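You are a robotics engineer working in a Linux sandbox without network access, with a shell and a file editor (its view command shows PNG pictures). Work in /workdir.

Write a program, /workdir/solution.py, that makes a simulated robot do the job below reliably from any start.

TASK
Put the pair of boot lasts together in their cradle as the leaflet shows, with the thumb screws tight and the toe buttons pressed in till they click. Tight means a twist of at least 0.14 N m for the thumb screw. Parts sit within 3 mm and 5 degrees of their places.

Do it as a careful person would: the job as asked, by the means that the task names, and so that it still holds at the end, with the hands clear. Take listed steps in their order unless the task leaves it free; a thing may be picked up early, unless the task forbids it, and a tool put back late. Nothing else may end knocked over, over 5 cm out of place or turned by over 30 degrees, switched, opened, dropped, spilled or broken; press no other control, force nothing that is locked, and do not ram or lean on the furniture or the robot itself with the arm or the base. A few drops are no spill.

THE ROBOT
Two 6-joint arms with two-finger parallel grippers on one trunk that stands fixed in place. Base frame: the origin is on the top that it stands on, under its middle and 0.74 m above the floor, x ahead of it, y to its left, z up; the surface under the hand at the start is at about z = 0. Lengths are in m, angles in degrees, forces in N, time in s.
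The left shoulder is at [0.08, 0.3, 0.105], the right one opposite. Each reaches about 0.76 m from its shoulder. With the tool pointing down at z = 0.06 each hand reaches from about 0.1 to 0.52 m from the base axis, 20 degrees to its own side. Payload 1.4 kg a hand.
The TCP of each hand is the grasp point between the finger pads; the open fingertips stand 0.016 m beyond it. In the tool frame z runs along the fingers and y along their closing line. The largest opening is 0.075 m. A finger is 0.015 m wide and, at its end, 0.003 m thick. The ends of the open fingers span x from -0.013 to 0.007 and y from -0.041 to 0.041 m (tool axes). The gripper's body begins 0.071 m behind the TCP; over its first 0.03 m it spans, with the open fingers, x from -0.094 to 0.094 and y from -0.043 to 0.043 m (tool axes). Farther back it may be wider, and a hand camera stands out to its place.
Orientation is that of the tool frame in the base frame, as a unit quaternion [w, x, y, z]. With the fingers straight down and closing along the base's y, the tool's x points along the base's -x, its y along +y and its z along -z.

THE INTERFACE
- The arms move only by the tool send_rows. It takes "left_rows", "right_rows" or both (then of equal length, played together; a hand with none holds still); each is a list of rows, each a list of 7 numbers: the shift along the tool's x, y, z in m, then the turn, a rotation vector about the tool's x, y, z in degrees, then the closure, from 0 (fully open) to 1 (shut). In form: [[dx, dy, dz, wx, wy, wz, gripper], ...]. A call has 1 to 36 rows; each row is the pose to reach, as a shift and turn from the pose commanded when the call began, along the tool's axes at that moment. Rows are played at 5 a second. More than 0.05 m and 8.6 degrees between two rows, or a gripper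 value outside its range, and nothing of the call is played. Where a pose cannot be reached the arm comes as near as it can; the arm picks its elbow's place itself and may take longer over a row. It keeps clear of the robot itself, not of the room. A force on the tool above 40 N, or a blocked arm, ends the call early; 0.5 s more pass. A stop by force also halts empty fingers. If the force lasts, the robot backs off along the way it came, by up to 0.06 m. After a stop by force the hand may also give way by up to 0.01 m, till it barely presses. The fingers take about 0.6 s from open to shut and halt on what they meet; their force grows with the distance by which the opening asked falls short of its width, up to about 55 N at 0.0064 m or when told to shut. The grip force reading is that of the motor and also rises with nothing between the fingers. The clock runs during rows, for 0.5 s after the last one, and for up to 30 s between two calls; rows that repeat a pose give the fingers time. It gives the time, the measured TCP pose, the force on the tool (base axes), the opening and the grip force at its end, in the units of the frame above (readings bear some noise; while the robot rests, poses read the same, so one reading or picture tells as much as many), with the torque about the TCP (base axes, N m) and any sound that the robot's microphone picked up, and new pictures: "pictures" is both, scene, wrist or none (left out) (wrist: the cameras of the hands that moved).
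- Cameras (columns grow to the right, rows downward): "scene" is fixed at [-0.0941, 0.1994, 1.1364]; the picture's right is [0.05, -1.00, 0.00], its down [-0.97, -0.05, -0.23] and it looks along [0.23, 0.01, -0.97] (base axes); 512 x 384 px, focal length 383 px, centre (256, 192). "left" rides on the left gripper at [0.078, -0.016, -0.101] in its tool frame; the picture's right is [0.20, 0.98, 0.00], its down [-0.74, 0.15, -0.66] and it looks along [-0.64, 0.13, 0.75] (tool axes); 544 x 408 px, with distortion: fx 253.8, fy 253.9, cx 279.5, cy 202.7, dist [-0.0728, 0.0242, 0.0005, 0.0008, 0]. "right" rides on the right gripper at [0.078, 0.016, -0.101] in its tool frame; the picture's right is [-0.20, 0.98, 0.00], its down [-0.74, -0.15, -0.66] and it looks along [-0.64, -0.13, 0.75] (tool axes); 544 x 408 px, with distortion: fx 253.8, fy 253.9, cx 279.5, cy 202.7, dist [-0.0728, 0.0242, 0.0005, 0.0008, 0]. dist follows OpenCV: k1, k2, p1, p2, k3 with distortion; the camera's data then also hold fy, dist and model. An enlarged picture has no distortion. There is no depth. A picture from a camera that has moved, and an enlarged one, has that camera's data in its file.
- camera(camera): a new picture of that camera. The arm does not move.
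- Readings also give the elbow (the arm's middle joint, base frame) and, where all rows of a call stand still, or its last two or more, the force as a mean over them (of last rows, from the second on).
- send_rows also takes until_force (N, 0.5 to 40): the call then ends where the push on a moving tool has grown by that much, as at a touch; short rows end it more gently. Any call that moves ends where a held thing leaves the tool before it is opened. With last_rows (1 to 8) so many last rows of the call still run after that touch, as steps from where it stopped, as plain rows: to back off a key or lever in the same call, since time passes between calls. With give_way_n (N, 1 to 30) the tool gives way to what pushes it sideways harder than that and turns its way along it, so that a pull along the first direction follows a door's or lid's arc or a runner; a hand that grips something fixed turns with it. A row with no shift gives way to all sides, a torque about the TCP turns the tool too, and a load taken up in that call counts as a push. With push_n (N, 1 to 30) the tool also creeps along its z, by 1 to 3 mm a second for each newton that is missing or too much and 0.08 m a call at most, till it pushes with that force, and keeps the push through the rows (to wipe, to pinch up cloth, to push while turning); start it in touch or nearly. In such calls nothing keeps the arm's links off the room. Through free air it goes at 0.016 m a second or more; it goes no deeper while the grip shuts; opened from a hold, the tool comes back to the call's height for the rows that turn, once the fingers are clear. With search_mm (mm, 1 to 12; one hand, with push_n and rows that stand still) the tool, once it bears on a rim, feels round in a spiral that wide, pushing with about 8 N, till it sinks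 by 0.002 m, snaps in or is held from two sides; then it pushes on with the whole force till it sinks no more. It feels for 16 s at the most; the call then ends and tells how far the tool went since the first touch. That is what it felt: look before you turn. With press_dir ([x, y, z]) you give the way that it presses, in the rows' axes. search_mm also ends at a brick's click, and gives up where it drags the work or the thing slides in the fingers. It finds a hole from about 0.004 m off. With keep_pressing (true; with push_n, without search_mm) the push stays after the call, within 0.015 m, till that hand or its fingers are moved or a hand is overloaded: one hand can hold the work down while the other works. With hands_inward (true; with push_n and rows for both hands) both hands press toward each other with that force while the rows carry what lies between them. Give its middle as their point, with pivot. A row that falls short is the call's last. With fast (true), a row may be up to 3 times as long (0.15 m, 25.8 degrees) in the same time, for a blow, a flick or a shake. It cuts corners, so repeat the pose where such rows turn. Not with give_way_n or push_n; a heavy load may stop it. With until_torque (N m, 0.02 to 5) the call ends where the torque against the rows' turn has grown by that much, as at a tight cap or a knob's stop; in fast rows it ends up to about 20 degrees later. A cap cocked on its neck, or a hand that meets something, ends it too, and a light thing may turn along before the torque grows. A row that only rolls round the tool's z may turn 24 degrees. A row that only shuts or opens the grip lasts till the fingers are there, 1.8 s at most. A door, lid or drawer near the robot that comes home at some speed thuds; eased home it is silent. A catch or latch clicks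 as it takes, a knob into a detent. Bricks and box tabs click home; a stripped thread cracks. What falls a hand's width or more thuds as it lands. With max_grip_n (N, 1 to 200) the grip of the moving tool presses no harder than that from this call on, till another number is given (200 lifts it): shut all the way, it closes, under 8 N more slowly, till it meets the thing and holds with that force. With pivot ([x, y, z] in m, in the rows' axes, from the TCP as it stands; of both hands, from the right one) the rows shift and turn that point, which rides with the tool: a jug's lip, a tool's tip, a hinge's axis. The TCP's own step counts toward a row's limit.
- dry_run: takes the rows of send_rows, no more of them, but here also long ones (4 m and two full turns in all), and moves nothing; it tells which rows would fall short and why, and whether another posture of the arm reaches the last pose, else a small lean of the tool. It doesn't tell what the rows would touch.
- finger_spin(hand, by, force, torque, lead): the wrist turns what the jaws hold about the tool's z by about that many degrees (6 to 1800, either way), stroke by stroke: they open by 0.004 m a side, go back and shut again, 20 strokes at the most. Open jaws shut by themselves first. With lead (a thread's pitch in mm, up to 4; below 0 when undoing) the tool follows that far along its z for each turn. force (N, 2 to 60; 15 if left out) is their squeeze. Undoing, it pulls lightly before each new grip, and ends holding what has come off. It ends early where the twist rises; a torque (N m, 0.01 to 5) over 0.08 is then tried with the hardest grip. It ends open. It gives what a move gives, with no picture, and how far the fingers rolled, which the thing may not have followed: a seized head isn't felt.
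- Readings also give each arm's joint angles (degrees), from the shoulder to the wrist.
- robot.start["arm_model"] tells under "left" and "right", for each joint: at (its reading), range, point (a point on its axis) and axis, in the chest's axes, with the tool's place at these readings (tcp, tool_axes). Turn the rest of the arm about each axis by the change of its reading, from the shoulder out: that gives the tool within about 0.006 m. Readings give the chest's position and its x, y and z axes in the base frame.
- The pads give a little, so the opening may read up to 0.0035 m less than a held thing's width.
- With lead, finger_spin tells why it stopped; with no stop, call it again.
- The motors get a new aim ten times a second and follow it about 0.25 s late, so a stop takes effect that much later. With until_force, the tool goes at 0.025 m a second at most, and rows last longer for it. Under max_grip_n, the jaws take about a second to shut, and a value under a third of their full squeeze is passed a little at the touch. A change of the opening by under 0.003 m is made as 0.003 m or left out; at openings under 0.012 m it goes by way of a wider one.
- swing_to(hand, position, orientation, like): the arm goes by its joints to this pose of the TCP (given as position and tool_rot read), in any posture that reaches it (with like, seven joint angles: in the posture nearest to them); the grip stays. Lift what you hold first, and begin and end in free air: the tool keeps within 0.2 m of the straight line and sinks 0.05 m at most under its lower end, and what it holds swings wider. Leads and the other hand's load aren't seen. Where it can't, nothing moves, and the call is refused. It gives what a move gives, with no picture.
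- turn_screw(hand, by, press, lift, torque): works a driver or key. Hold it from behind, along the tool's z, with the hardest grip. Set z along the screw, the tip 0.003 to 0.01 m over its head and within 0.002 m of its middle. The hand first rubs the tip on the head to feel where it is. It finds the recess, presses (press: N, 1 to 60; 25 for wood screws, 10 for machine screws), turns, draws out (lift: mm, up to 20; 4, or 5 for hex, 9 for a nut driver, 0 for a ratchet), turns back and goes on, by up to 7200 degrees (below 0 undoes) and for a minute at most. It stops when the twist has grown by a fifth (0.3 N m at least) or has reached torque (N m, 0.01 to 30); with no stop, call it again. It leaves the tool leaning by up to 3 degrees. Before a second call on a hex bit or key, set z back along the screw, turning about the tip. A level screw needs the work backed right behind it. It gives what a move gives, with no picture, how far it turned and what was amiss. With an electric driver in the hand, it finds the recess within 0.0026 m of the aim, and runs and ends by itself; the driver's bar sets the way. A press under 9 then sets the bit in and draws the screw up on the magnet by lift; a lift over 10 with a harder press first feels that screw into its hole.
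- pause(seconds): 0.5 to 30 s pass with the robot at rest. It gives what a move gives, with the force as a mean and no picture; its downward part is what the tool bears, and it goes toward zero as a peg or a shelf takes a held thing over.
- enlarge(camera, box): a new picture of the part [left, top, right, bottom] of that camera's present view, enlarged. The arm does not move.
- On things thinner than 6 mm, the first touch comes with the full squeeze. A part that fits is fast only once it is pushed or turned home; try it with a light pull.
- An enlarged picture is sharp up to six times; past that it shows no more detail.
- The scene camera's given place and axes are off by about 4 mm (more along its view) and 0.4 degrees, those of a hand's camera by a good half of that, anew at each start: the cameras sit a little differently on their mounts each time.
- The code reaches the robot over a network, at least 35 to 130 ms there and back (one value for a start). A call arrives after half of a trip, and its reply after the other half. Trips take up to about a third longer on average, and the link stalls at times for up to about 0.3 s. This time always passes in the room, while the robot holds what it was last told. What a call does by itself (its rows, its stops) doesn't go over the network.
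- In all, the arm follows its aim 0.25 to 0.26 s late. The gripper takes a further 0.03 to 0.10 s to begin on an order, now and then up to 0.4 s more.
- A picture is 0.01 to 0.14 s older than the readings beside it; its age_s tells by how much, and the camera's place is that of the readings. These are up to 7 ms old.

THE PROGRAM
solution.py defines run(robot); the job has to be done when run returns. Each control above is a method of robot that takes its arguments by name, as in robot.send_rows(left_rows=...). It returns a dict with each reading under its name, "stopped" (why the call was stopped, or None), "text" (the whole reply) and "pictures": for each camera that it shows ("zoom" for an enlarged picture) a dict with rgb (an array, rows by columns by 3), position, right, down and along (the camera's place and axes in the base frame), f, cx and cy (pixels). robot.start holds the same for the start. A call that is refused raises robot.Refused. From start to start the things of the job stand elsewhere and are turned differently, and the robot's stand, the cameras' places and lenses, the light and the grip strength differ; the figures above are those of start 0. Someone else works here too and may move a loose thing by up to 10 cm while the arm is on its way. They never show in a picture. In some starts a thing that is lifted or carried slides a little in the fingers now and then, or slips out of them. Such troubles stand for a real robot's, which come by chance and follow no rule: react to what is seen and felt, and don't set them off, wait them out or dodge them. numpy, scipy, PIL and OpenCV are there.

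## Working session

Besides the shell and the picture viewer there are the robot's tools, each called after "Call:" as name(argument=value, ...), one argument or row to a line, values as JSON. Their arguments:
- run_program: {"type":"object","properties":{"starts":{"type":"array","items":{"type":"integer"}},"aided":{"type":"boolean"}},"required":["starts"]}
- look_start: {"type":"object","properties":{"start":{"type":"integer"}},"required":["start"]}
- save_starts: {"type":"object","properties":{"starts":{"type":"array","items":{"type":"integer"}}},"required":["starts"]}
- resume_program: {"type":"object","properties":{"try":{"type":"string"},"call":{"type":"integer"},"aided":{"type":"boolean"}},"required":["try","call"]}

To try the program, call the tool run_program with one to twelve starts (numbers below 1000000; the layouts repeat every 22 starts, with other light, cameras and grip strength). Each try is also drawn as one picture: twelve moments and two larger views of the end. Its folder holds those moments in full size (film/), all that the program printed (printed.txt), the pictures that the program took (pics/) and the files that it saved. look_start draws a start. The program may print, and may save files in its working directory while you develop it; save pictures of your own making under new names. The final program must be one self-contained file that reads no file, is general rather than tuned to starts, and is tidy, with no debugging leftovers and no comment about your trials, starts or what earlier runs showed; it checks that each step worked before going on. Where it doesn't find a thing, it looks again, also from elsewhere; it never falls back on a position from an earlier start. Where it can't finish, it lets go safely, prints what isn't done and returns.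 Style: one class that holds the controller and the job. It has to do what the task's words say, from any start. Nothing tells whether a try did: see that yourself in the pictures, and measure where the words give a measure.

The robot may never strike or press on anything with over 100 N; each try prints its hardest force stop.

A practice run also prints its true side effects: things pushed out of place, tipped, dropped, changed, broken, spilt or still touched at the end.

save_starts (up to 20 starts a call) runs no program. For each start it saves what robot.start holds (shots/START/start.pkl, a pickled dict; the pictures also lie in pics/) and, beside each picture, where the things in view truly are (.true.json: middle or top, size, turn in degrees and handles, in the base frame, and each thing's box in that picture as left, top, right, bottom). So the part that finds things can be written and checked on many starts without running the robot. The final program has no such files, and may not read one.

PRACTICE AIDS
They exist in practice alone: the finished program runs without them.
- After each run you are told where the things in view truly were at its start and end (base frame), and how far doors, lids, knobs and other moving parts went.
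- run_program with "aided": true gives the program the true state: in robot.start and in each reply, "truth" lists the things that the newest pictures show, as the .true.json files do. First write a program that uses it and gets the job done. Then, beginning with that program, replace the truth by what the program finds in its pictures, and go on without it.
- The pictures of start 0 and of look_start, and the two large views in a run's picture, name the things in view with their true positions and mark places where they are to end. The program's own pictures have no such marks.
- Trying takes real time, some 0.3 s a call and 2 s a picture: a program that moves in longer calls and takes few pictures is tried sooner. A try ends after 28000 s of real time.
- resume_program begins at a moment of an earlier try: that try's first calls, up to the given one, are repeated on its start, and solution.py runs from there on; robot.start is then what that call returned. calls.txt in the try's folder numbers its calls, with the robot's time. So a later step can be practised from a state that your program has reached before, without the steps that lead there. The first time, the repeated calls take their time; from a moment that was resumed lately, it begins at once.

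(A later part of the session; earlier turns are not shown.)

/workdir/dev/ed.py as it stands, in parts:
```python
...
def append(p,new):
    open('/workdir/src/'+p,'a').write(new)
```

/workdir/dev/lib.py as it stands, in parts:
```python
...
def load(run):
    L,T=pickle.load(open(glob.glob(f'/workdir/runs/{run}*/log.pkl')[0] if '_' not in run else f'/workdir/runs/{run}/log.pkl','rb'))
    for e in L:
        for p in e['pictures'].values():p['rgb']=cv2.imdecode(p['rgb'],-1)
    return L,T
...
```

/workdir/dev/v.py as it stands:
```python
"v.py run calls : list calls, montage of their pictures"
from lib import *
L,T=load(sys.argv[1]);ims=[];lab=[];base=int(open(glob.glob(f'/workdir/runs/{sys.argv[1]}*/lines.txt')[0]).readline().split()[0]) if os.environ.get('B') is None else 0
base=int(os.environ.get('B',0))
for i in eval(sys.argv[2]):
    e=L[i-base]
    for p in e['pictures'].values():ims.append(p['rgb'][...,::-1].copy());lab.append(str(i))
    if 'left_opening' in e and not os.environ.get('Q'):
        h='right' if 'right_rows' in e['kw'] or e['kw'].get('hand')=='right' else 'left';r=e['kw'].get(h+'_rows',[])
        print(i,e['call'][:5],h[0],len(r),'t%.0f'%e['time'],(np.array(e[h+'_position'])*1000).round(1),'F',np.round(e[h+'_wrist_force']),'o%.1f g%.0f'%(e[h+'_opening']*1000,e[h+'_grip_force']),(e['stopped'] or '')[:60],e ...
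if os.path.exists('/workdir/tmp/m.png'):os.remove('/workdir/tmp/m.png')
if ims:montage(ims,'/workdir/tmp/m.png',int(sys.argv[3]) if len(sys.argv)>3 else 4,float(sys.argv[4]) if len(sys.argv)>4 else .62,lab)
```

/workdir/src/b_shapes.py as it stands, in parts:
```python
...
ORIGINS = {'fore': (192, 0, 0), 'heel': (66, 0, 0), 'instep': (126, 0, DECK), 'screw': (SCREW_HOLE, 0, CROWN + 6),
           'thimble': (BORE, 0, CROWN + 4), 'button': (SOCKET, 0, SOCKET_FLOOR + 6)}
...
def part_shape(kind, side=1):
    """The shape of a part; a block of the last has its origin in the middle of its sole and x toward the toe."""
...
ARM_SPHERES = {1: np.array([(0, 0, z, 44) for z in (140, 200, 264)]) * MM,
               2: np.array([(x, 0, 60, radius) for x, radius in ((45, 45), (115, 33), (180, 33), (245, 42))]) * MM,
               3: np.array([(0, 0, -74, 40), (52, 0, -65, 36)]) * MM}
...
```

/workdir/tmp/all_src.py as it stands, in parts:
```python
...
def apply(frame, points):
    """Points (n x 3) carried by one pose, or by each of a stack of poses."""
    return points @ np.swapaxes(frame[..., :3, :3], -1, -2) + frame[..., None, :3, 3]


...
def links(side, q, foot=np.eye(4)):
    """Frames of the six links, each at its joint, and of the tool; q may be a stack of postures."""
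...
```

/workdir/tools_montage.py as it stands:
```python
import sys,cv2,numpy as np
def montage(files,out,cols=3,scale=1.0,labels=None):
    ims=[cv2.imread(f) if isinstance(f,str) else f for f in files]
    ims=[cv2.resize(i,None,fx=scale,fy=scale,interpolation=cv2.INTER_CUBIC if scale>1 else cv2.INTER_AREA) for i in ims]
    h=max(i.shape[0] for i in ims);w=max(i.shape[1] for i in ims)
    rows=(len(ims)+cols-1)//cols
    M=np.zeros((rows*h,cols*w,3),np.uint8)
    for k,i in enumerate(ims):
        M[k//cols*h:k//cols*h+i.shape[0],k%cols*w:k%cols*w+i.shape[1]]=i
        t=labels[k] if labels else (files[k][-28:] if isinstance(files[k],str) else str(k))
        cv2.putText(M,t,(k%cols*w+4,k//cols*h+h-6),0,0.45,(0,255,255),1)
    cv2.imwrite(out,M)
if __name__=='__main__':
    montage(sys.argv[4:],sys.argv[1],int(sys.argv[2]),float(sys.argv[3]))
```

Call:
run_program(
  starts=[2,17,9,1],
  aided=true,
)

```text
start 2: the program crashed; ended at 326 s after 236 calls; force stops 0; side effects: none; picture: runs/021_start2/film.png
truly, at the start (base frame, m): left forepart middle [0.252, -0.02, 0.031], turned -177.0 degrees; left heel part middle [0.417, -0.014, 0.049], turned -177.0 degrees; left instep block middle [0.509, -0.109, 0.024], turned 177.0 degrees; steel thimble middle [0.156, 0.065, 0.021], turned 162.0 degrees; right forepart middle [0.221, 0.396, 0.031], turned 170.0 degrees; right heel part middle [0.417, 0.374, 0.049], turned 177.0 degrees; right instep block middle [0.523, 0.487, 0.024], turned -165.0 degrees; steel thimble middle [0.292, 0.124, 0.026], turned 80.0 degrees; thumb screw middle [0.106, -0.125, 0.007], turned -179.0 degrees; red toe button middle [0.25, -0.202, 0.007], turned 97.0 degrees; thumb screw middle [0.072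, 0.174, 0.008], turned 28.0 degrees; blue toe button middle [0.339, 0.538, 0.007], turned -114.0 degrees; thumb nut middle [0.468, -0.318, 0.027], turned 90.0 degrees; brass size insert middle [0.385, -0.335, 0.008], turned -90.0 degrees; black tread block middle [0.386, -0.251, 0.01], turned -101.0 degrees; guide pin middle [0.468, -0.258, 0.027], turned 90.0 degrees
truly, at the end (base frame, m): left forepart middle [0.278, 0.123, 0.036], turned 179.0 degrees; left heel part middle [0.417, -0.014, 0.049], turned -177.0 degrees; left instep block middle [0.509, -0.109, 0.024], turned 177.0 degrees; steel thimble middle [0.156, 0.065, 0.021], turned 162.0 degrees; right forepart middle [0.277, 0.237, 0.036], turned -180.0 degrees; right heel part middle [0.417, 0.374, 0.049], turned 177.0 degrees; right instep block middle [0.523, 0.487, 0.024], turned -165.0 degrees; steel thimble middle [0.073, 0.495, 0.021], turned -159.0 degrees; thumb screw middle [0.106, -0.125, 0.007], turned -179.0 degrees; red toe button middle [0.253, 0.125, 0.047], turned -127.0 degrees; thumb screw middle [0.072, 0.174, 0.008], turned 28.0 degrees; blue toe button middle [0.339, 0.538, 0.007], turned -114.0 degrees; leaflet middle [0.597, 0.18, 0.133], turned -90.0 degrees; black tread block middle [0.21, -0.248, 0.01], turned -117.0 degrees; orange tread block middle [0.3, -0.25, 0.01], turned -43.0 degrees; black tread block middle [0.386, -0.251, 0.01], turned -101.0 degrees
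missing [] 37
left button True 314
Traceback (most recent call last):
  File "solution.py", line 2059, in run
    try: go(R)
         ~~^^^
  File "solution.py", line 2091, in go
    arm=J.stand_over(p,(1.5,0,14),[0],40);J.photograph(arm);tr('over',p)
                                          ~~~~~~~~~~~~^^^^^
  File "solution.py", line 1226, in photograph
    view = self.view_of(source, self.robot.camera(camera=source.name)['pictures'][source.name])
                                                         ^^^^^^^^^^^
AttributeError: 'NoneType' object has no attribute 'name'

start 17: the program ran to its end; ended at 690 s after 374 calls; force stops 0; side effects: none; picture: runs/021_start17/film.png
truly, at the start (base frame, m): left forepart middle [0.184, -0.116, 0.031], turned 71.0 degrees; left heel part middle [0.411, -0.105, 0.049], turned -179.0 degrees; left instep block middle [0.427, -0.194, 0.024], turned -176.0 degrees; steel thimble middle [0.092, 0.077, 0.021], turned 4.0 degrees; right forepart middle [0.244, 0.296, 0.031], turned 172.0 degrees; right heel part middle [0.417, 0.274, 0.049], turned 177.0 degrees; right instep block middle [0.531, 0.38, 0.024], turned -173.0 degrees; steel thimble middle [0.143, 0.188, 0.021], turned 81.0 degrees; thumb screw middle [0.068, -0.102, 0.007], turned 100.0 degrees; red toe button middle [0.521, -0.241, 0.007], turned 137.0 degrees; thumb screw middle [0.23, 0.47, 0.008], turned 41.0 degrees; blue toe button middle [0.122, 0.145, 0.007], turned 46.0 degrees; black tread block middle [0.386, -0.351, 0.01], turned -101.0 degrees; guide pin middle [0.468, -0.358, 0.027], turned 90.0 degrees; orange tread block middle [0.3, -0.35, 0.01], turned -43.0 degrees; thumb nut middle [0.468, -0.418, 0.027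], turned 90.0 degrees
truly, at the end (base frame, m): left forepart middle [0.277, 0.021, 0.036], turned -179.0 degrees; left heel part middle [0.411, -0.105, 0.049], turned -179.0 degrees; left instep block middle [0.427, -0.194, 0.024], turned -176.0 degrees; steel thimble middle [0.092, 0.077, 0.021], turned 4.0 degrees; right forepart middle [0.278, 0.138, 0.036], turned 180.0 degrees; right heel part middle [0.417, 0.274, 0.049], turned 177.0 degrees; right instep block middle [0.531, 0.38, 0.024], turned -173.0 degrees; steel thimble middle [0.143, 0.188, 0.021], turned 81.0 degrees; thumb screw middle [0.068, -0.102, 0.007], turned 100.0 degrees; red toe button middle [0.252, 0.02, 0.047], turned 170.0 degrees; thumb screw middle [0.23, 0.47, 0.008], turned 41.0 degrees; blue toe button middle [-0.004, -0.543, 0.01], turned 109.0 degrees
STOP 57  None ['right hand out of reach, approached as far as the arm can: row 2 (row 2: the arm would meet the other arm; short by 0.013 m and 3.0 degrees)']
missing ['right instep'] 193
left button False 417
right button False 690

start 9: the program ran to its end; ended at 541 s after 298 calls; force stops 0; side effects: last plug l is still touched; picture: runs/021_start9/film.png
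truly, at the start (base frame, m): left forepart middle [0.229, -0.182, 0.031], turned 128.0 degrees; left heel part middle [0.403, -0.149, 0.049], turned -178.0 degrees; left instep block middle [0.519, -0.285, 0.024], turned 152.0 degrees; steel thimble middle [0.368, 0.073, 0.026], turned 53.0 degrees; right forepart middle [0.254, 0.265, 0.031], turned -1.0 degrees; right heel part middle [0.417, 0.224, 0.049], turned 177.0 degrees; right instep block middle [0.487, 0.34, 0.024], turned -179.0 degrees; steel thimble middle [0.115, 0.092, 0.021], turned 33.0 degrees; thumb screw middle [0.101, -0.036, 0.007], turned -151.0 degrees; red toe button middle [0.45, -0.025, 0.012], turned 147.0 degrees; thumb screw middle [0.198, 0.17, 0.008], turned -142.0 degrees; blue toe button middle [0.139, 0.187, 0.007], turned -92.0 degrees; black tread block middle [0.386, -0.401, 0.01], turned -101.0 degrees; guide pin middle [0.468, -0.408, 0.027], turned 90.0 degrees; orange tread block middle [0.3, -0.4, 0.01], turned -43.0 degrees; thumb nut middle [0.468, -0.468, 0.027], turned 90.0 degrees
truly, at the end (base frame, m): left forepart middle [0.279, -0.028, 0.036], turned -180.0 degrees; left heel part middle [0.403, -0.149, 0.049], turned -178.0 degrees; left instep block middle [0.519, -0.285, 0.024], turned 152.0 degrees; steel thimble middle [0.045, -0.123, 0.021], turned -22.0 degrees; right forepart middle [0.277, 0.088, 0.036], turned -180.0 degrees; right heel part middle [0.417, 0.224, 0.049], turned 177.0 degrees; right instep block middle [0.487, 0.34, 0.024], turned -179.0 degrees; steel thimble middle [0.115, 0.092, 0.021], turned 33.0 degrees; red toe button middle [0.384, 0.301, 0.407], turned 74.0 degrees; thumb screw middle [0.002, 0.127, 0.008], turned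 -86.0 degrees; blue toe button middle [0.139, 0.187, 0.007], turned -92.0 degrees
missing [] 71
STOP 94  stopped in row 16 (left hand): the arm was blocked (forearm on something outside); the commanded pose is now the measured one []
left button False 478
STOP 285  None ['right hand out of reach, approached as far as the arm can: row 16 (row 16: the arm would meet the other arm; short by 0.016 m and 2.0 degrees)']
STOP 287  None ['right hand out of reach, approached as far as the arm can: row 1 (row 1: the arm would meet the other arm; short by 0.019 m and 2.0 degrees)']
STOP 288  None ['right hand out of reach, approached as far as the arm can: row 1 (row 1: the arm would meet the other arm; short by 0.019 m and 2.0 degrees)']
STOP 289  None ['right hand out of reach, approached as far as the arm can: row 1 (row 1: the arm would meet the other arm; short by 0.019 m and 2.0 degrees)']
STOP 290  None ['right hand out of reach, approached as far as the arm can: row 1 (row 1: the arm would meet the other arm; short by 0.019 m and 2.0 degrees)']
STOP 291  None ['right hand out of reach, approached as far as the arm can: row 1 (row 1: the arm would meet the other arm; short by 0.019 m and 2.0 degrees)']
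STOP 292  None ['right hand out of reach, approached as far as the arm can: row 1 (row 1: the arm would meet the other arm; short by 0.02 m and 2.0 degrees)']
right button False 540

start 1: the program crashed; ended at 189 s after 122 calls; force stops 0; side effects: none; picture: runs/021_start1/film.png
truly, at the start (base frame, m): left forepart middle [0.196, 0.188, 0.031], turned -10.0 degrees; left heel part middle [0.372, 0.179, 0.049], turned 175.0 degrees; left instep block middle [0.487, 0.079, 0.024], turned -166.0 degrees; steel thimble middle [0.141, 0.093, 0.021], turned -92.0 degrees; right forepart middle [0.243, 0.569, 0.031], turned 167.0 degrees; right heel part middle [0.417, 0.574, 0.049], turned 177.0 degrees; right instep block middle [0.426, 0.694, 0.024], turned -167.0 degrees; steel thimble middle [0.113, 0.422, 0.021], turned -69.0 degrees; thumb screw middle [0.264, 0.058, 0.036], turned 55.0 degrees; thumb screw middle [0.123, 0.695, 0.007], turned 117.0 degrees; blue toe button middle [0.113, 0.598, 0.007], turned 23.0 degrees; blue mould frame middle [0.418, -0.35, 0.016], turned -90.0 degrees; brass size insert middle [0.385, -0.135, 0.008], turned -90.0 degrees; leaflet middle [0.597, -0.35, 0.133], turned -90.0 degrees; thumb nut middle [0.468, -0.118, 0.027], turned 90.0 degrees; leaflet middle [0.6, 0.382, 0.133], turned -91.0 degrees
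truly, at the end (base frame, m): left forepart middle [0.277, 0.322, 0.036], turned -180.0 degrees; left heel part middle [0.372, 0.179, 0.049], turned 175.0 degrees; left instep block middle [0.487, 0.079, 0.024], turned -166.0 degrees; steel thimble middle [0.141, 0.093, 0.021], turned -92.0 degrees; right forepart middle [0.277, 0.438, 0.036], turned 180.0 degrees; right heel part middle [0.417, 0.574, 0.049], turned 177.0 degrees; right instep block middle [0.426, 0.694, 0.024], turned -167.0 degrees; steel thimble middle [0.113, 0.422, 0.021], turned -69.0 degrees; thumb screw middle [0.264, 0.058, 0.036], turned 55.0 degrees; red toe button middle [0.248, 0.319, 0.046], turned 145.0 degrees; thumb screw middle [0.123, 0.695, 0.007], turned 117.0 degrees; blue toe button middle [0.113, 0.598, 0.007], turned 23.0 degrees; leaflet middle [0.6, 0.382, 0.133], turned -91.0 degrees; black tread block middle [0.099, -0.018, 0.01], turned -89.0 degrees; orange tread block middle [0.3, -0.05, 0.01], turned -43.0 degrees; black tread block middle [0.386, -0.051, 0.01], turned -101.0 degrees
missing [] 54
left button True 176
Traceback (most recent call last):
  File "solution.py", line 2059, in run
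    try: go(R)
         ~~^^^
  File "solution.py", line 2091, in go
    arm=J.stand_over(p,(1.5,0,14),[0],40);J.photograph(arm);tr('over',p)
                                          ~~~~~~~~~~~~^^^^^
  File "solution.py", line 1226, in photograph
    view = self.view_of(source, self.robot.camera(camera=source.name)['pictures'][source.name])
                                                         ^^^^^^^^^^^
AttributeError: 'NoneType' object has no attribute 'name'
```

```bash
cd /workdir; cat > dev/l.sh <<'EOF'
#!/bin/bash
# l.sh run [from [to]] : condensed log
awk -v a=${2:-0} -v b=${3:-99999} '$1+0>=a && $1+0<=b' /workdir/runs/$1/lines.txt | grep -v ' ~ ' | grep -v 'None 0$' | grep -Ev "${X:-^$}" | cut -c1-${W:-120}
EOF
chmod +x dev/l.sh; for s in 2 1 17 9; do echo == $s; X='^[0-9]+ (fore|heel|instep) |aim|closed|in hand|stage \(-1.5' dev/l.sh 021_start$s | tail -32; done
```

```text
== 2
8 left thimble [0.29 0.13 0.04] 0.87 1
13 left screw [0.12 -0.15 0.01] 0.51 2
14 left button [0.25 -0.20 0.01] 0.64 1
18 right button [0.34 0.55 0.01] 0.66 1
21 right screw [0.05 0.16 0.01] 0.87 1
22 right thimble [0.16 0.07 0.04] 0.72 1
22 move left thimble (left 1.8 False)
46 move left fore (left 3 True)
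66 stage (1.5 0 -2) [0.52 0.15 0.69 0.19 -0.24 -0.21]
70 seated? left fore [0.63 0.56 0.56 0.33 -0.36 -0.51]
70 move right fore (left 6.7 True)
92 stage (1.5 0 -2) [0.17 0.69 0.95 0.15 0.48 -0.01]
96 seated? right fore [0.33 0.55 0.27 -0.22 0.20 0.17]
96 snap fores t 164
101 move left button (right 4.8 True)
129 stage (0 0 1.5) [-2.1 -0.5 4.3 11.2 0.3 -179.4]
138 stage (0 0 1.5) [-1.9 0.4 4.1 -11.2 0.4 179.5]
148 stage (0 0 1.5) [-1.9 -0.2 4.5 11.6 -1.0 -179.5]
154 stage (0 0 1.5) [-0.9 -0.5 4.6 -11.6 0.5 179.6]
164 stage (0 0 1.5) [-2.2 -0.5 5.9 11.5 -0.8 -179.6]
175 move left button (right 4.9 True)
197 move left button (right 3.6 True)
224 stage (0 0 1.5) [0.1 -0.1 1.9 -0.1 -0.1 179.8]
229 TRUTH released [-25.0 2.0 11.0] 38 0.047
231 TRUTH later [-25.0 2.0 11.0] 38 0.047
231 over left button right 1.51 [71.6 41.3 62.2 76.2 89.2 -108.4]
== 1
12 right button [0.10 0.60 0.01] 0.65 2
14 left thimble [0.10 0.42 0.04] 0.66 1
17 left button [0.10 0.02 0.01] 0.71 2
19 right thimble [0.13 0.09 0.04] 0.54 1
22 left screw [0.27 0.03 0.01] 0.71 1
27 right screw [0.10 0.67 0.01] 0.75 3
29 move left fore (left 7.2 True)
54 stage (1.5 0 -2) [0.15 -1.37 0.93 -0.11 0.35 -0.15]
58 seated? left fore [0.72 0.14 0.29 0.34 0.20 0.00]
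58 move right fore (left 1.7 True)
81 stage (1.5 0 -2) [0.7 -1.9 1.3 -0.1 0.3 0.3]
85 seated? right fore [1.11 -0.40 0.50 -0.14 -0.27 -0.11]
85 snap fores t 136
85 move left button (left 4.3 True)
110 stage (0 0 1.5) [0.2 -0.3 3.2 0.6 -0.3 135.1]
115 TRUTH released [-29.0 -3.0 10.0] 45 0.046
117 TRUTH later [-29.0 -3.0 10.0] 45 0.046
117 over left button left 0.956 [-6.2 -8.1 126.6 62.4 90.1 -6.2]
== 17
9 left screw [0.05 -0.11 0.01] 0.71 1
11 left thimble [0.15 0.19 0.04] 0.67 1
18 left button [0.52 -0.24 0.01] 0.57 1
20 right thimble [0.10 0.08 0.04] 0.63 1
23 right screw [0.22 0.45 0.01] 0.71 1
75 move left fore (left 0.9 True)
97 stage (1.5 0 -2) [0.46 1.16 1.04 0.64 0.32 0.24]
101 seated? left fore [0.54 0.83 0.34 0.76 -0.21 0.15]
101 move right fore (left 1.5 True)
120 stage (1.5 0 -2) [-0.07 1.43 1.36 0.31 0.37 -0.18]
124 seated? right fore [0.99 0.10 0.77 0.12 -0.37 0.03]
124 snap fores t 280
125 move left button (right 7.7 False)
149 move left button (right 3.6 True)
177 stage (0 0 1.5) [-2.1 -1.5 7.6 -1.4 -1.3 -179.9]
187 stage (0 0 1.5) [-1.8 -0.7 7.0 -1.2 -0.4 -179.7]
198 stage (0 0 1.5) [-1.5 -2.9 7.5 1.0 1.5 179.9]
209 stage (0 0 1.5) [-1.3 -1.2 7.5 1.1 1.5 179.9]
220 stage (0 0 1.5) [-1.5 -2.1 7.4 1.2 1.2 179.7]
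221 move right button (right 7.6 False)
246 move right button (right 3.3 True)
275 stage (0 0 1.5) [-1.2 -2.1 7.0 -0.7 -0.4 -179.8]
287 stage (0 0 1.5) [-1.4 -2.1 7.4 0.9 1.7 179.9]
299 stage (0 0 1.5) [-1.7 -0.1 7.9 -1.9 -0.4 -179.9]
305 stage (0 0 1.5) [-0.9 0.0 7.6 -1.6 -0.8 -180.0]
315 stage (0 0 1.5) [-0.8 -0.3 7.7 0.7 0.5 179.9]
326 move right button (right 3.3 True)
342 right button [-0.01 -0.55 0.01] 0.85 2
350 move right button None
358 move right button None
366 move right button None
374 move right button None
== 9
31 right thimble [0.37 0.08 0.04] 0.62 1
35 move left screw (left 3.8 False)
57 move right thimble (left 1.9 False)
80 move left button (left 8 False)
129 move left fore (right 0.8 True)
152 stage (1.5 0 -2) [-0.07 -0.08 0.25 -0.05 0.01 -0.43]
156 seated? left fore [0.07 -0.53 0.00 0.62 -0.06 -0.58]
157 move right fore (left 10.2 False)
174 move right fore (left 0.5 True)
197 stage (1.5 0 -2) [1.8 0.2 1.2 0.1 -0.0 0.2]
201 seated? right fore [0.82 -0.51 0.85 -0.40 0.21 0.27]
201 snap fores t 378
201 move left button (left 7.3 False)
224 move left button (left 3.5 True)
249 stage (0 0 1.5) [-0.2 -0.3 5.1 0.5 0.0 165.3]
259 stage (0 0 1.5) [-0.3 -0.3 4.5 0.2 -0.2 165.0]
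265 stage (0 0 1.5) [-0.5 -0.4 5.1 0.7 -0.5 165.0]
272 stage (0 0 1.5) [-0.0 -0.7 5.2 0.5 -0.5 165.1]
281 stage (0 0 1.5) [-0.7 1.2 8.5 1.9 -0.6 165.1]
283 move right button (right 8.5 False)
286 move right button (right 8.3 False)
287 resync refused
287 move right button (right 8.3 False)
288 resync refused
288 move right button (right 8.3 False)
289 resync refused
289 move right button (right 8.5 False)
290 resync refused
290 move right button (right 8.4 False)
291 resync refused
291 move right button (right 8.5 False)
292 resync refused
```

```bash
cd /workdir/dev; export OMP_NUM_THREADS=1; python3 - <<'EOF'
from lib import *
ims=[];lab=[]
for run,a,b in (('021_start2',124,137),('021_start2',218,230),('021_start1',104,116),('021_start17',171,186),('021_start9',244,258)):
    L,T=load(run)
    for i in range(a,b):
        e=L[i]
        if 'zoom' in e['pictures']:ims.append(e['pictures']['zoom']['rgb'][...,::-1].copy());lab.append('%s %d'%(run[9:],i))
montage(ims[:20],'/workdir/tmp/m.png',5,.5,lab)
EOF
python3 v.py 021_start2 '[223,224,225,226,127,128,129,130]'; python3 v.py 021_start1 '[109,110,111,112]' >&2;python3 v.py 021_start17 '[176,177,178]'; python3 v.py 021_start9 '[248,249,250]';  python3 - <<'EOF'
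from lib import *
ims=[];lab=[]
for run,a,b in (('021_start2',124,137),('021_start2',218,230),('021_start1',104,116),('021_start17',171,186),('021_start9',244,258)):
    L,T=load(run)
    for i in range(a,b):
        e=L[i]
        if 'zoom' in e['pictures']:ims.append(e['pictures']['zoom']['rgb'][...,::-1].copy());lab.append('%s %d'%(run[9:],i))
montage(ims[:20],'/workdir/tmp/m.png',5,.5,lab)
EOF
```

```text
223 send_ r 3 t308 [228.8 137.9  85.7] F [ 0. -1. -1.] o12.5 g58  
224 send_ r 6 t310 [228.  139.   74.4] F [-0.  1.  1.] o12.5 g58  
225 send_ r 2 t311 [227.8 139.2  74.8] F [-0. -2. -1.] o12.5 g58  
226 send_ r 3 t313 [227.6 139.1  75.3] F [ 0. -1. -1.] o23.5 g0  
127 send_ r 2 t210 [226.  134.7  80.5] F [-0.  0. -1.] o12.5 g58  
128 send_ r 2 t211 [228.1 135.7  82. ] F [ 0. -1. -0.] o12.5 g58  
129 send_ r 6 t213 [227.2 136.9  72.4] F [-1.  0.  2.] o12.5 g58  
130 send_ r 5 t215 [227.2 137.   82. ] F [-0.  0. -1.] o12.5 g58  
176 send_ r 2 t369 [235.2  23.   69.1] F [1. 2. 0.] o12.5 g51  
177 send_ r 6 t371 [237.7  23.7  62.6] F [-0. -2.  3.] o12.5 g52  
178 send_ r 5 t373 [236.8  21.5  68.8] F [ 0.  1. -2.] o12.5 g51  
249 send_ l 6 t451 [234.4 -32.9  62.7] F [-1. -0.  1.] o12.5 g60  
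250 send_ l 4 t452 [235.7 -33.8  72.2] F [-0. -0. -1.] o12.5 g60  110 send_ l 6 t172 [233.6 339.2  66.8] F [-1. -0.  3.] o12.4 g60  
111 send_ l 2 t173 [233.4 339.1  66.9] F [ 1. -1.  0.] o12.4 g60  
112 send_ l 3 t174 [233.4 339.1  66.6] F [ 1. -1.  0.] o24.4 g0  
```

View /workdir/tmp/m.png

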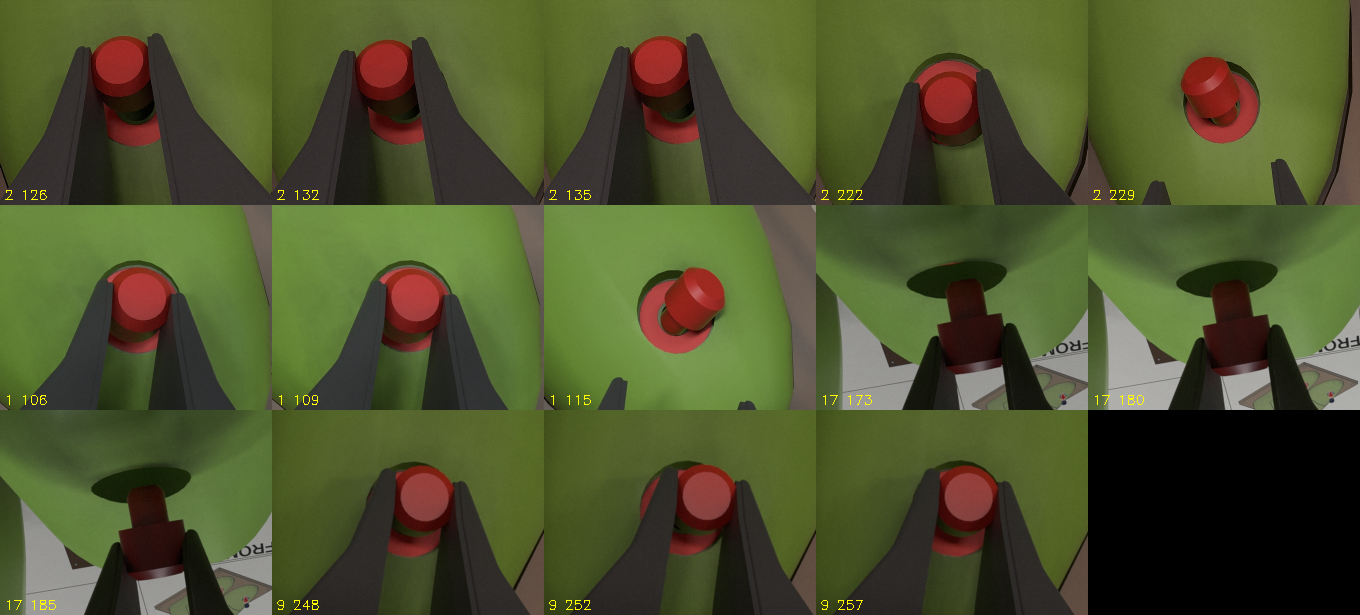

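```bash
cd /workdir/dev; export OMP_NUM_THREADS=1; python3 - <<'EOF'
from lib import *
for run,a,b,c,f in (('021_start2',120,165,'red','left'),('021_start2',214,230,'red','left'),('021_start1',100,116,'red','left'),('021_start17',168,200,'red','left'),('021_start9',240,275,'red','left')):
    L,T=load(run);lines=open(f'/workdir/runs/{run}/lines.txt').read().split('\n');print(run)
    for i in range(a,b):
        e=L[i]
        if 'zoom' in e['pictures']:
            tb=[t for t in e['truth'] if t['name'].startswith(c+' toe')];tf=[t for t in e['truth'] if t['name']==f+' forepart']
            if tb and tf:print(i,((np.array(tb[0]['centre'])-tf[0]['centre'])*1000).round(),tb[0].get('tilt'),tf[0]['yaw'],[l for l in lines if l.startswith('%d aim'%i)])
print(tb,tf)
s=part_shape('fore',1).points;print((s.min(0)+s.max(0))/2*1000+ORIGINS['fore'])
EOF
```

```text
021_start2
121 [-26.   0.  19.] 9 180.0 ['121 aim left button True 0.9']
126 [-25.   0.  18.] 9 180.0 ['126 aim left button True 1.1']
132 [-27.   2.  20.] 9 179.0 ['132 aim left button True 1.7']
135 [-27.   1.  21.] 9 179.0 ['135 aim left button True 1.6']
141 [-27.   2.  18.] 9 179.0 ['141 aim left button True 1.4']
144 [-26.   2.  19.] 8 179.0 ['144 aim left button True 1.4']
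151 [-27.   1.  19.] 9 179.0 ['151 aim left button True 0.1']
153 [-27.   1.  19.] 9 179.0 ['153 aim left button True 0.1']
157 [-26.   2.  19.] 9 179.0 ['157 aim left button True 1.6']
160 [-27.   1.  20.] 9 179.0 ['160 aim left button True 0.9']
021_start2
217 [-29.   1.  22.] 13 179.0 ['217 aim left button True 2']
222 [-31.   0.  21.] 14 179.0 ['222 aim left button True 2']
229 [-25.   2.  11.] 38 179.0 []
021_start1
101 [-29.  -1.  49.] 16 -180.0 ['101 aim left button True 16.7']
106 [-28.   2.  21.] 16 -180.0 ['106 aim left button True 1.2']
109 [-29.   2.  22.] 16 -180.0 ['109 aim left button True 0.6']
115 [-29.  -3.  10.] 45 -180.0 []
021_start17
168 [-32.   1.  19.] 1 -179.0 ['168 aim left button True 1.1']
173 [-32.   2.  18.] 1 -179.0 ['173 aim left button True 1.9']
180 [-32.   1.  18.] 1 -179.0 ['180 aim left button True 2.1']
185 [-33.   1.  18.] 1 -179.0 ['185 aim left button True 1.9']
190 [-33.   0.  18.] 1 -179.0 ['190 aim left button True 2.1']
195 [-34.   0.  18.] 1 -179.0 ['195 aim left button True 1.5']
021_start9
243 [-27.  -1.  20.] 1 180.0 ['243 aim left button True 0.9']
248 [-27.   0.  18.] 1 180.0 ['248 aim left button True 0.5']
252 [-28.  -1.  20.] 1 180.0 ['252 aim left button True 1.8']
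257 [-28.   1.  17.] 1 180.0 ['257 aim left button True 0.8']
262 [-28.   0.  18.] 0 180.0 ['262 aim left button True 0.6']
264 [-28.   0.  18.] 0 180.0 ['264 aim left button True 0.7']
268 [-28.  -1.  20.] 1 180.0 ['268 aim left button True 1.9']
271 [-28.   0.  18.] 1 180.0 ['271 aim left button True 0.6']
[{'name': 'red toe button', 'centre': [0.251, -0.028, 0.054], 'size': [0.014, 0.014, 0.019], 'yaw': -46.0, 'tilt': 1, 'foot_top_z': [0.044, 0.064]}] [{'name': 'left forepart', 'centre': [0.279, -0.028, 0.036], 'size': [0.155, 0.094, 0.062], 'yaw': 180.0, 'tilt': 0, 'foot_top_z': [0.005, 0.067]}]
[192.7    -0.029  30.95 ]
```

```bash
cd /workdir/dev; export OMP_NUM_THREADS=1; ./l.sh 021_start9 78 130 | head -20; python3 v.py 021_start9 'range(89,99)' 3 .6;  python3 - <<'EOF'
from lib import *
L,T=load('021_start9')
for i in (90,91,92,93,94,95,96):
    e=L[i]
    if 'left_opening' in e:print(i,e['left_joint angles'],e['left_elbow'],e['right_joint angles'])
e=L[94];q=np.delete(e['left_joint angles'],2);F=links(1,q)
for k,s in ARM_SPHERES.items():print(k,(apply(F[k],s[:,:3])*1000).round().tolist())
print(e['text'][-400:])
EOF
ls ../runs/021_start9/film
```

```text
80 move left button (left 8 False)
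90 closed left button 0.0125 [0.0004 0.0005 -0.0001 0.0029 0.0001 0.0005]
93 in hand [2.5 0.9 1.5 1.0 -0.2 0.0]
124 fore ((l 0.75) (r 0.48))
129 move left fore (right 0.8 True)
89 send_ l 3 t192 [442.7 -35.6  28.8] F [-1.  0. -1.] o23.5 g0  
90 send_ l 3 t193 [443.7 -36.7  29. ] F [-1.  1. -1.] o12.5 g60  
91 send_ l 6 t195 [445.2 -36.4  72.8] F [-1.  1. -2.] o12.5 g60  
94 send_ l 16 t199 [-23.2 191.7  74.7] F [ 0.  0. -0.] o12.5 g60 stopped in row 16 (left hand): the arm was blocked (forearm  
95 swing l 0 t200 [-23.1 190.4  74. ] F [0. 0. 1.] o12.5 g60  
96 send_ l 9 t203 [145.3  31.7  68.7] F [-1. -0. -1.] o12.5 g60  
90 [48.5, 44.7, 0.0, 67.3, 52.5, 97.7, -74.2] [0.196, 0.1459, 0.2931] [20.3, -10.3, 0.0, 59.6, 69.8, 90.3, -0.2]
91 [48.3, 44.4, 0.0, 57.8, 62.3, 97.7, -74.2] [0.196, 0.1471, 0.2939] [20.3, -10.3, 0.0, 59.6, 69.8, 90.3, -0.2]
94 [110.5, -28.8, 0.0, 137.4, 69.7, 89.7, 62.2] [0.0981, 0.4, 0.3361] [20.3, -10.3, 0.0, 59.6, 69.8, 90.3, -0.2]
95 [110.4, -28.8, 0.0, 137.5, 69.4, 89.7, 62.0] [0.0971, 0.4, 0.3362] [20.2, -10.2, 0.0, 59.6, 69.8, 90.3, -0.2]
96 [63.7, 5.3, 0.0, 112.0, 60.7, 89.0, 63.6] [0.0801, 0.2599, 0.368] [20.3, -10.3, 0.0, 59.6, 69.8, 90.3, -0.2]
1 [[77.0, 344.0, 228.0], [87.0, 372.0, 280.0], [98.0, 400.0, 336.0]]
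2 [[76.0, 343.0, 379.0], [53.0, 280.0, 357.0], [31.0, 223.0, 336.0], [10.0, 165.0, 315.0]]
3 [[9.0, 163.0, 241.0], [-9.0, 114.0, 252.0]]
, -0.2]
right_elbow: [0.035, -0.3089, 0.365]
left joints allow a turn about the tool's z of: [80.0, -50.0]
the left forearm leant on something, up to 19 N
chest position: [-0.0, -0.0002, 0.1051]
chest axes: [[1.0, 0.0, 0.0], [0.0, 1.0, 0.0], [0.0, 0.0, 1.0]]
stops so far: 1
stopped in row 16 (left hand): the arm was blocked (forearm on something outside); the commanded pose is now the measured one
00_0s.png
01_15s.png
02_43s.png
03_71s.png
04_107s.png
05_156s.png
06_204s.png
07_268s.png
08_314s.png
09_367s.png
10_456s.png
11_541s.png
```

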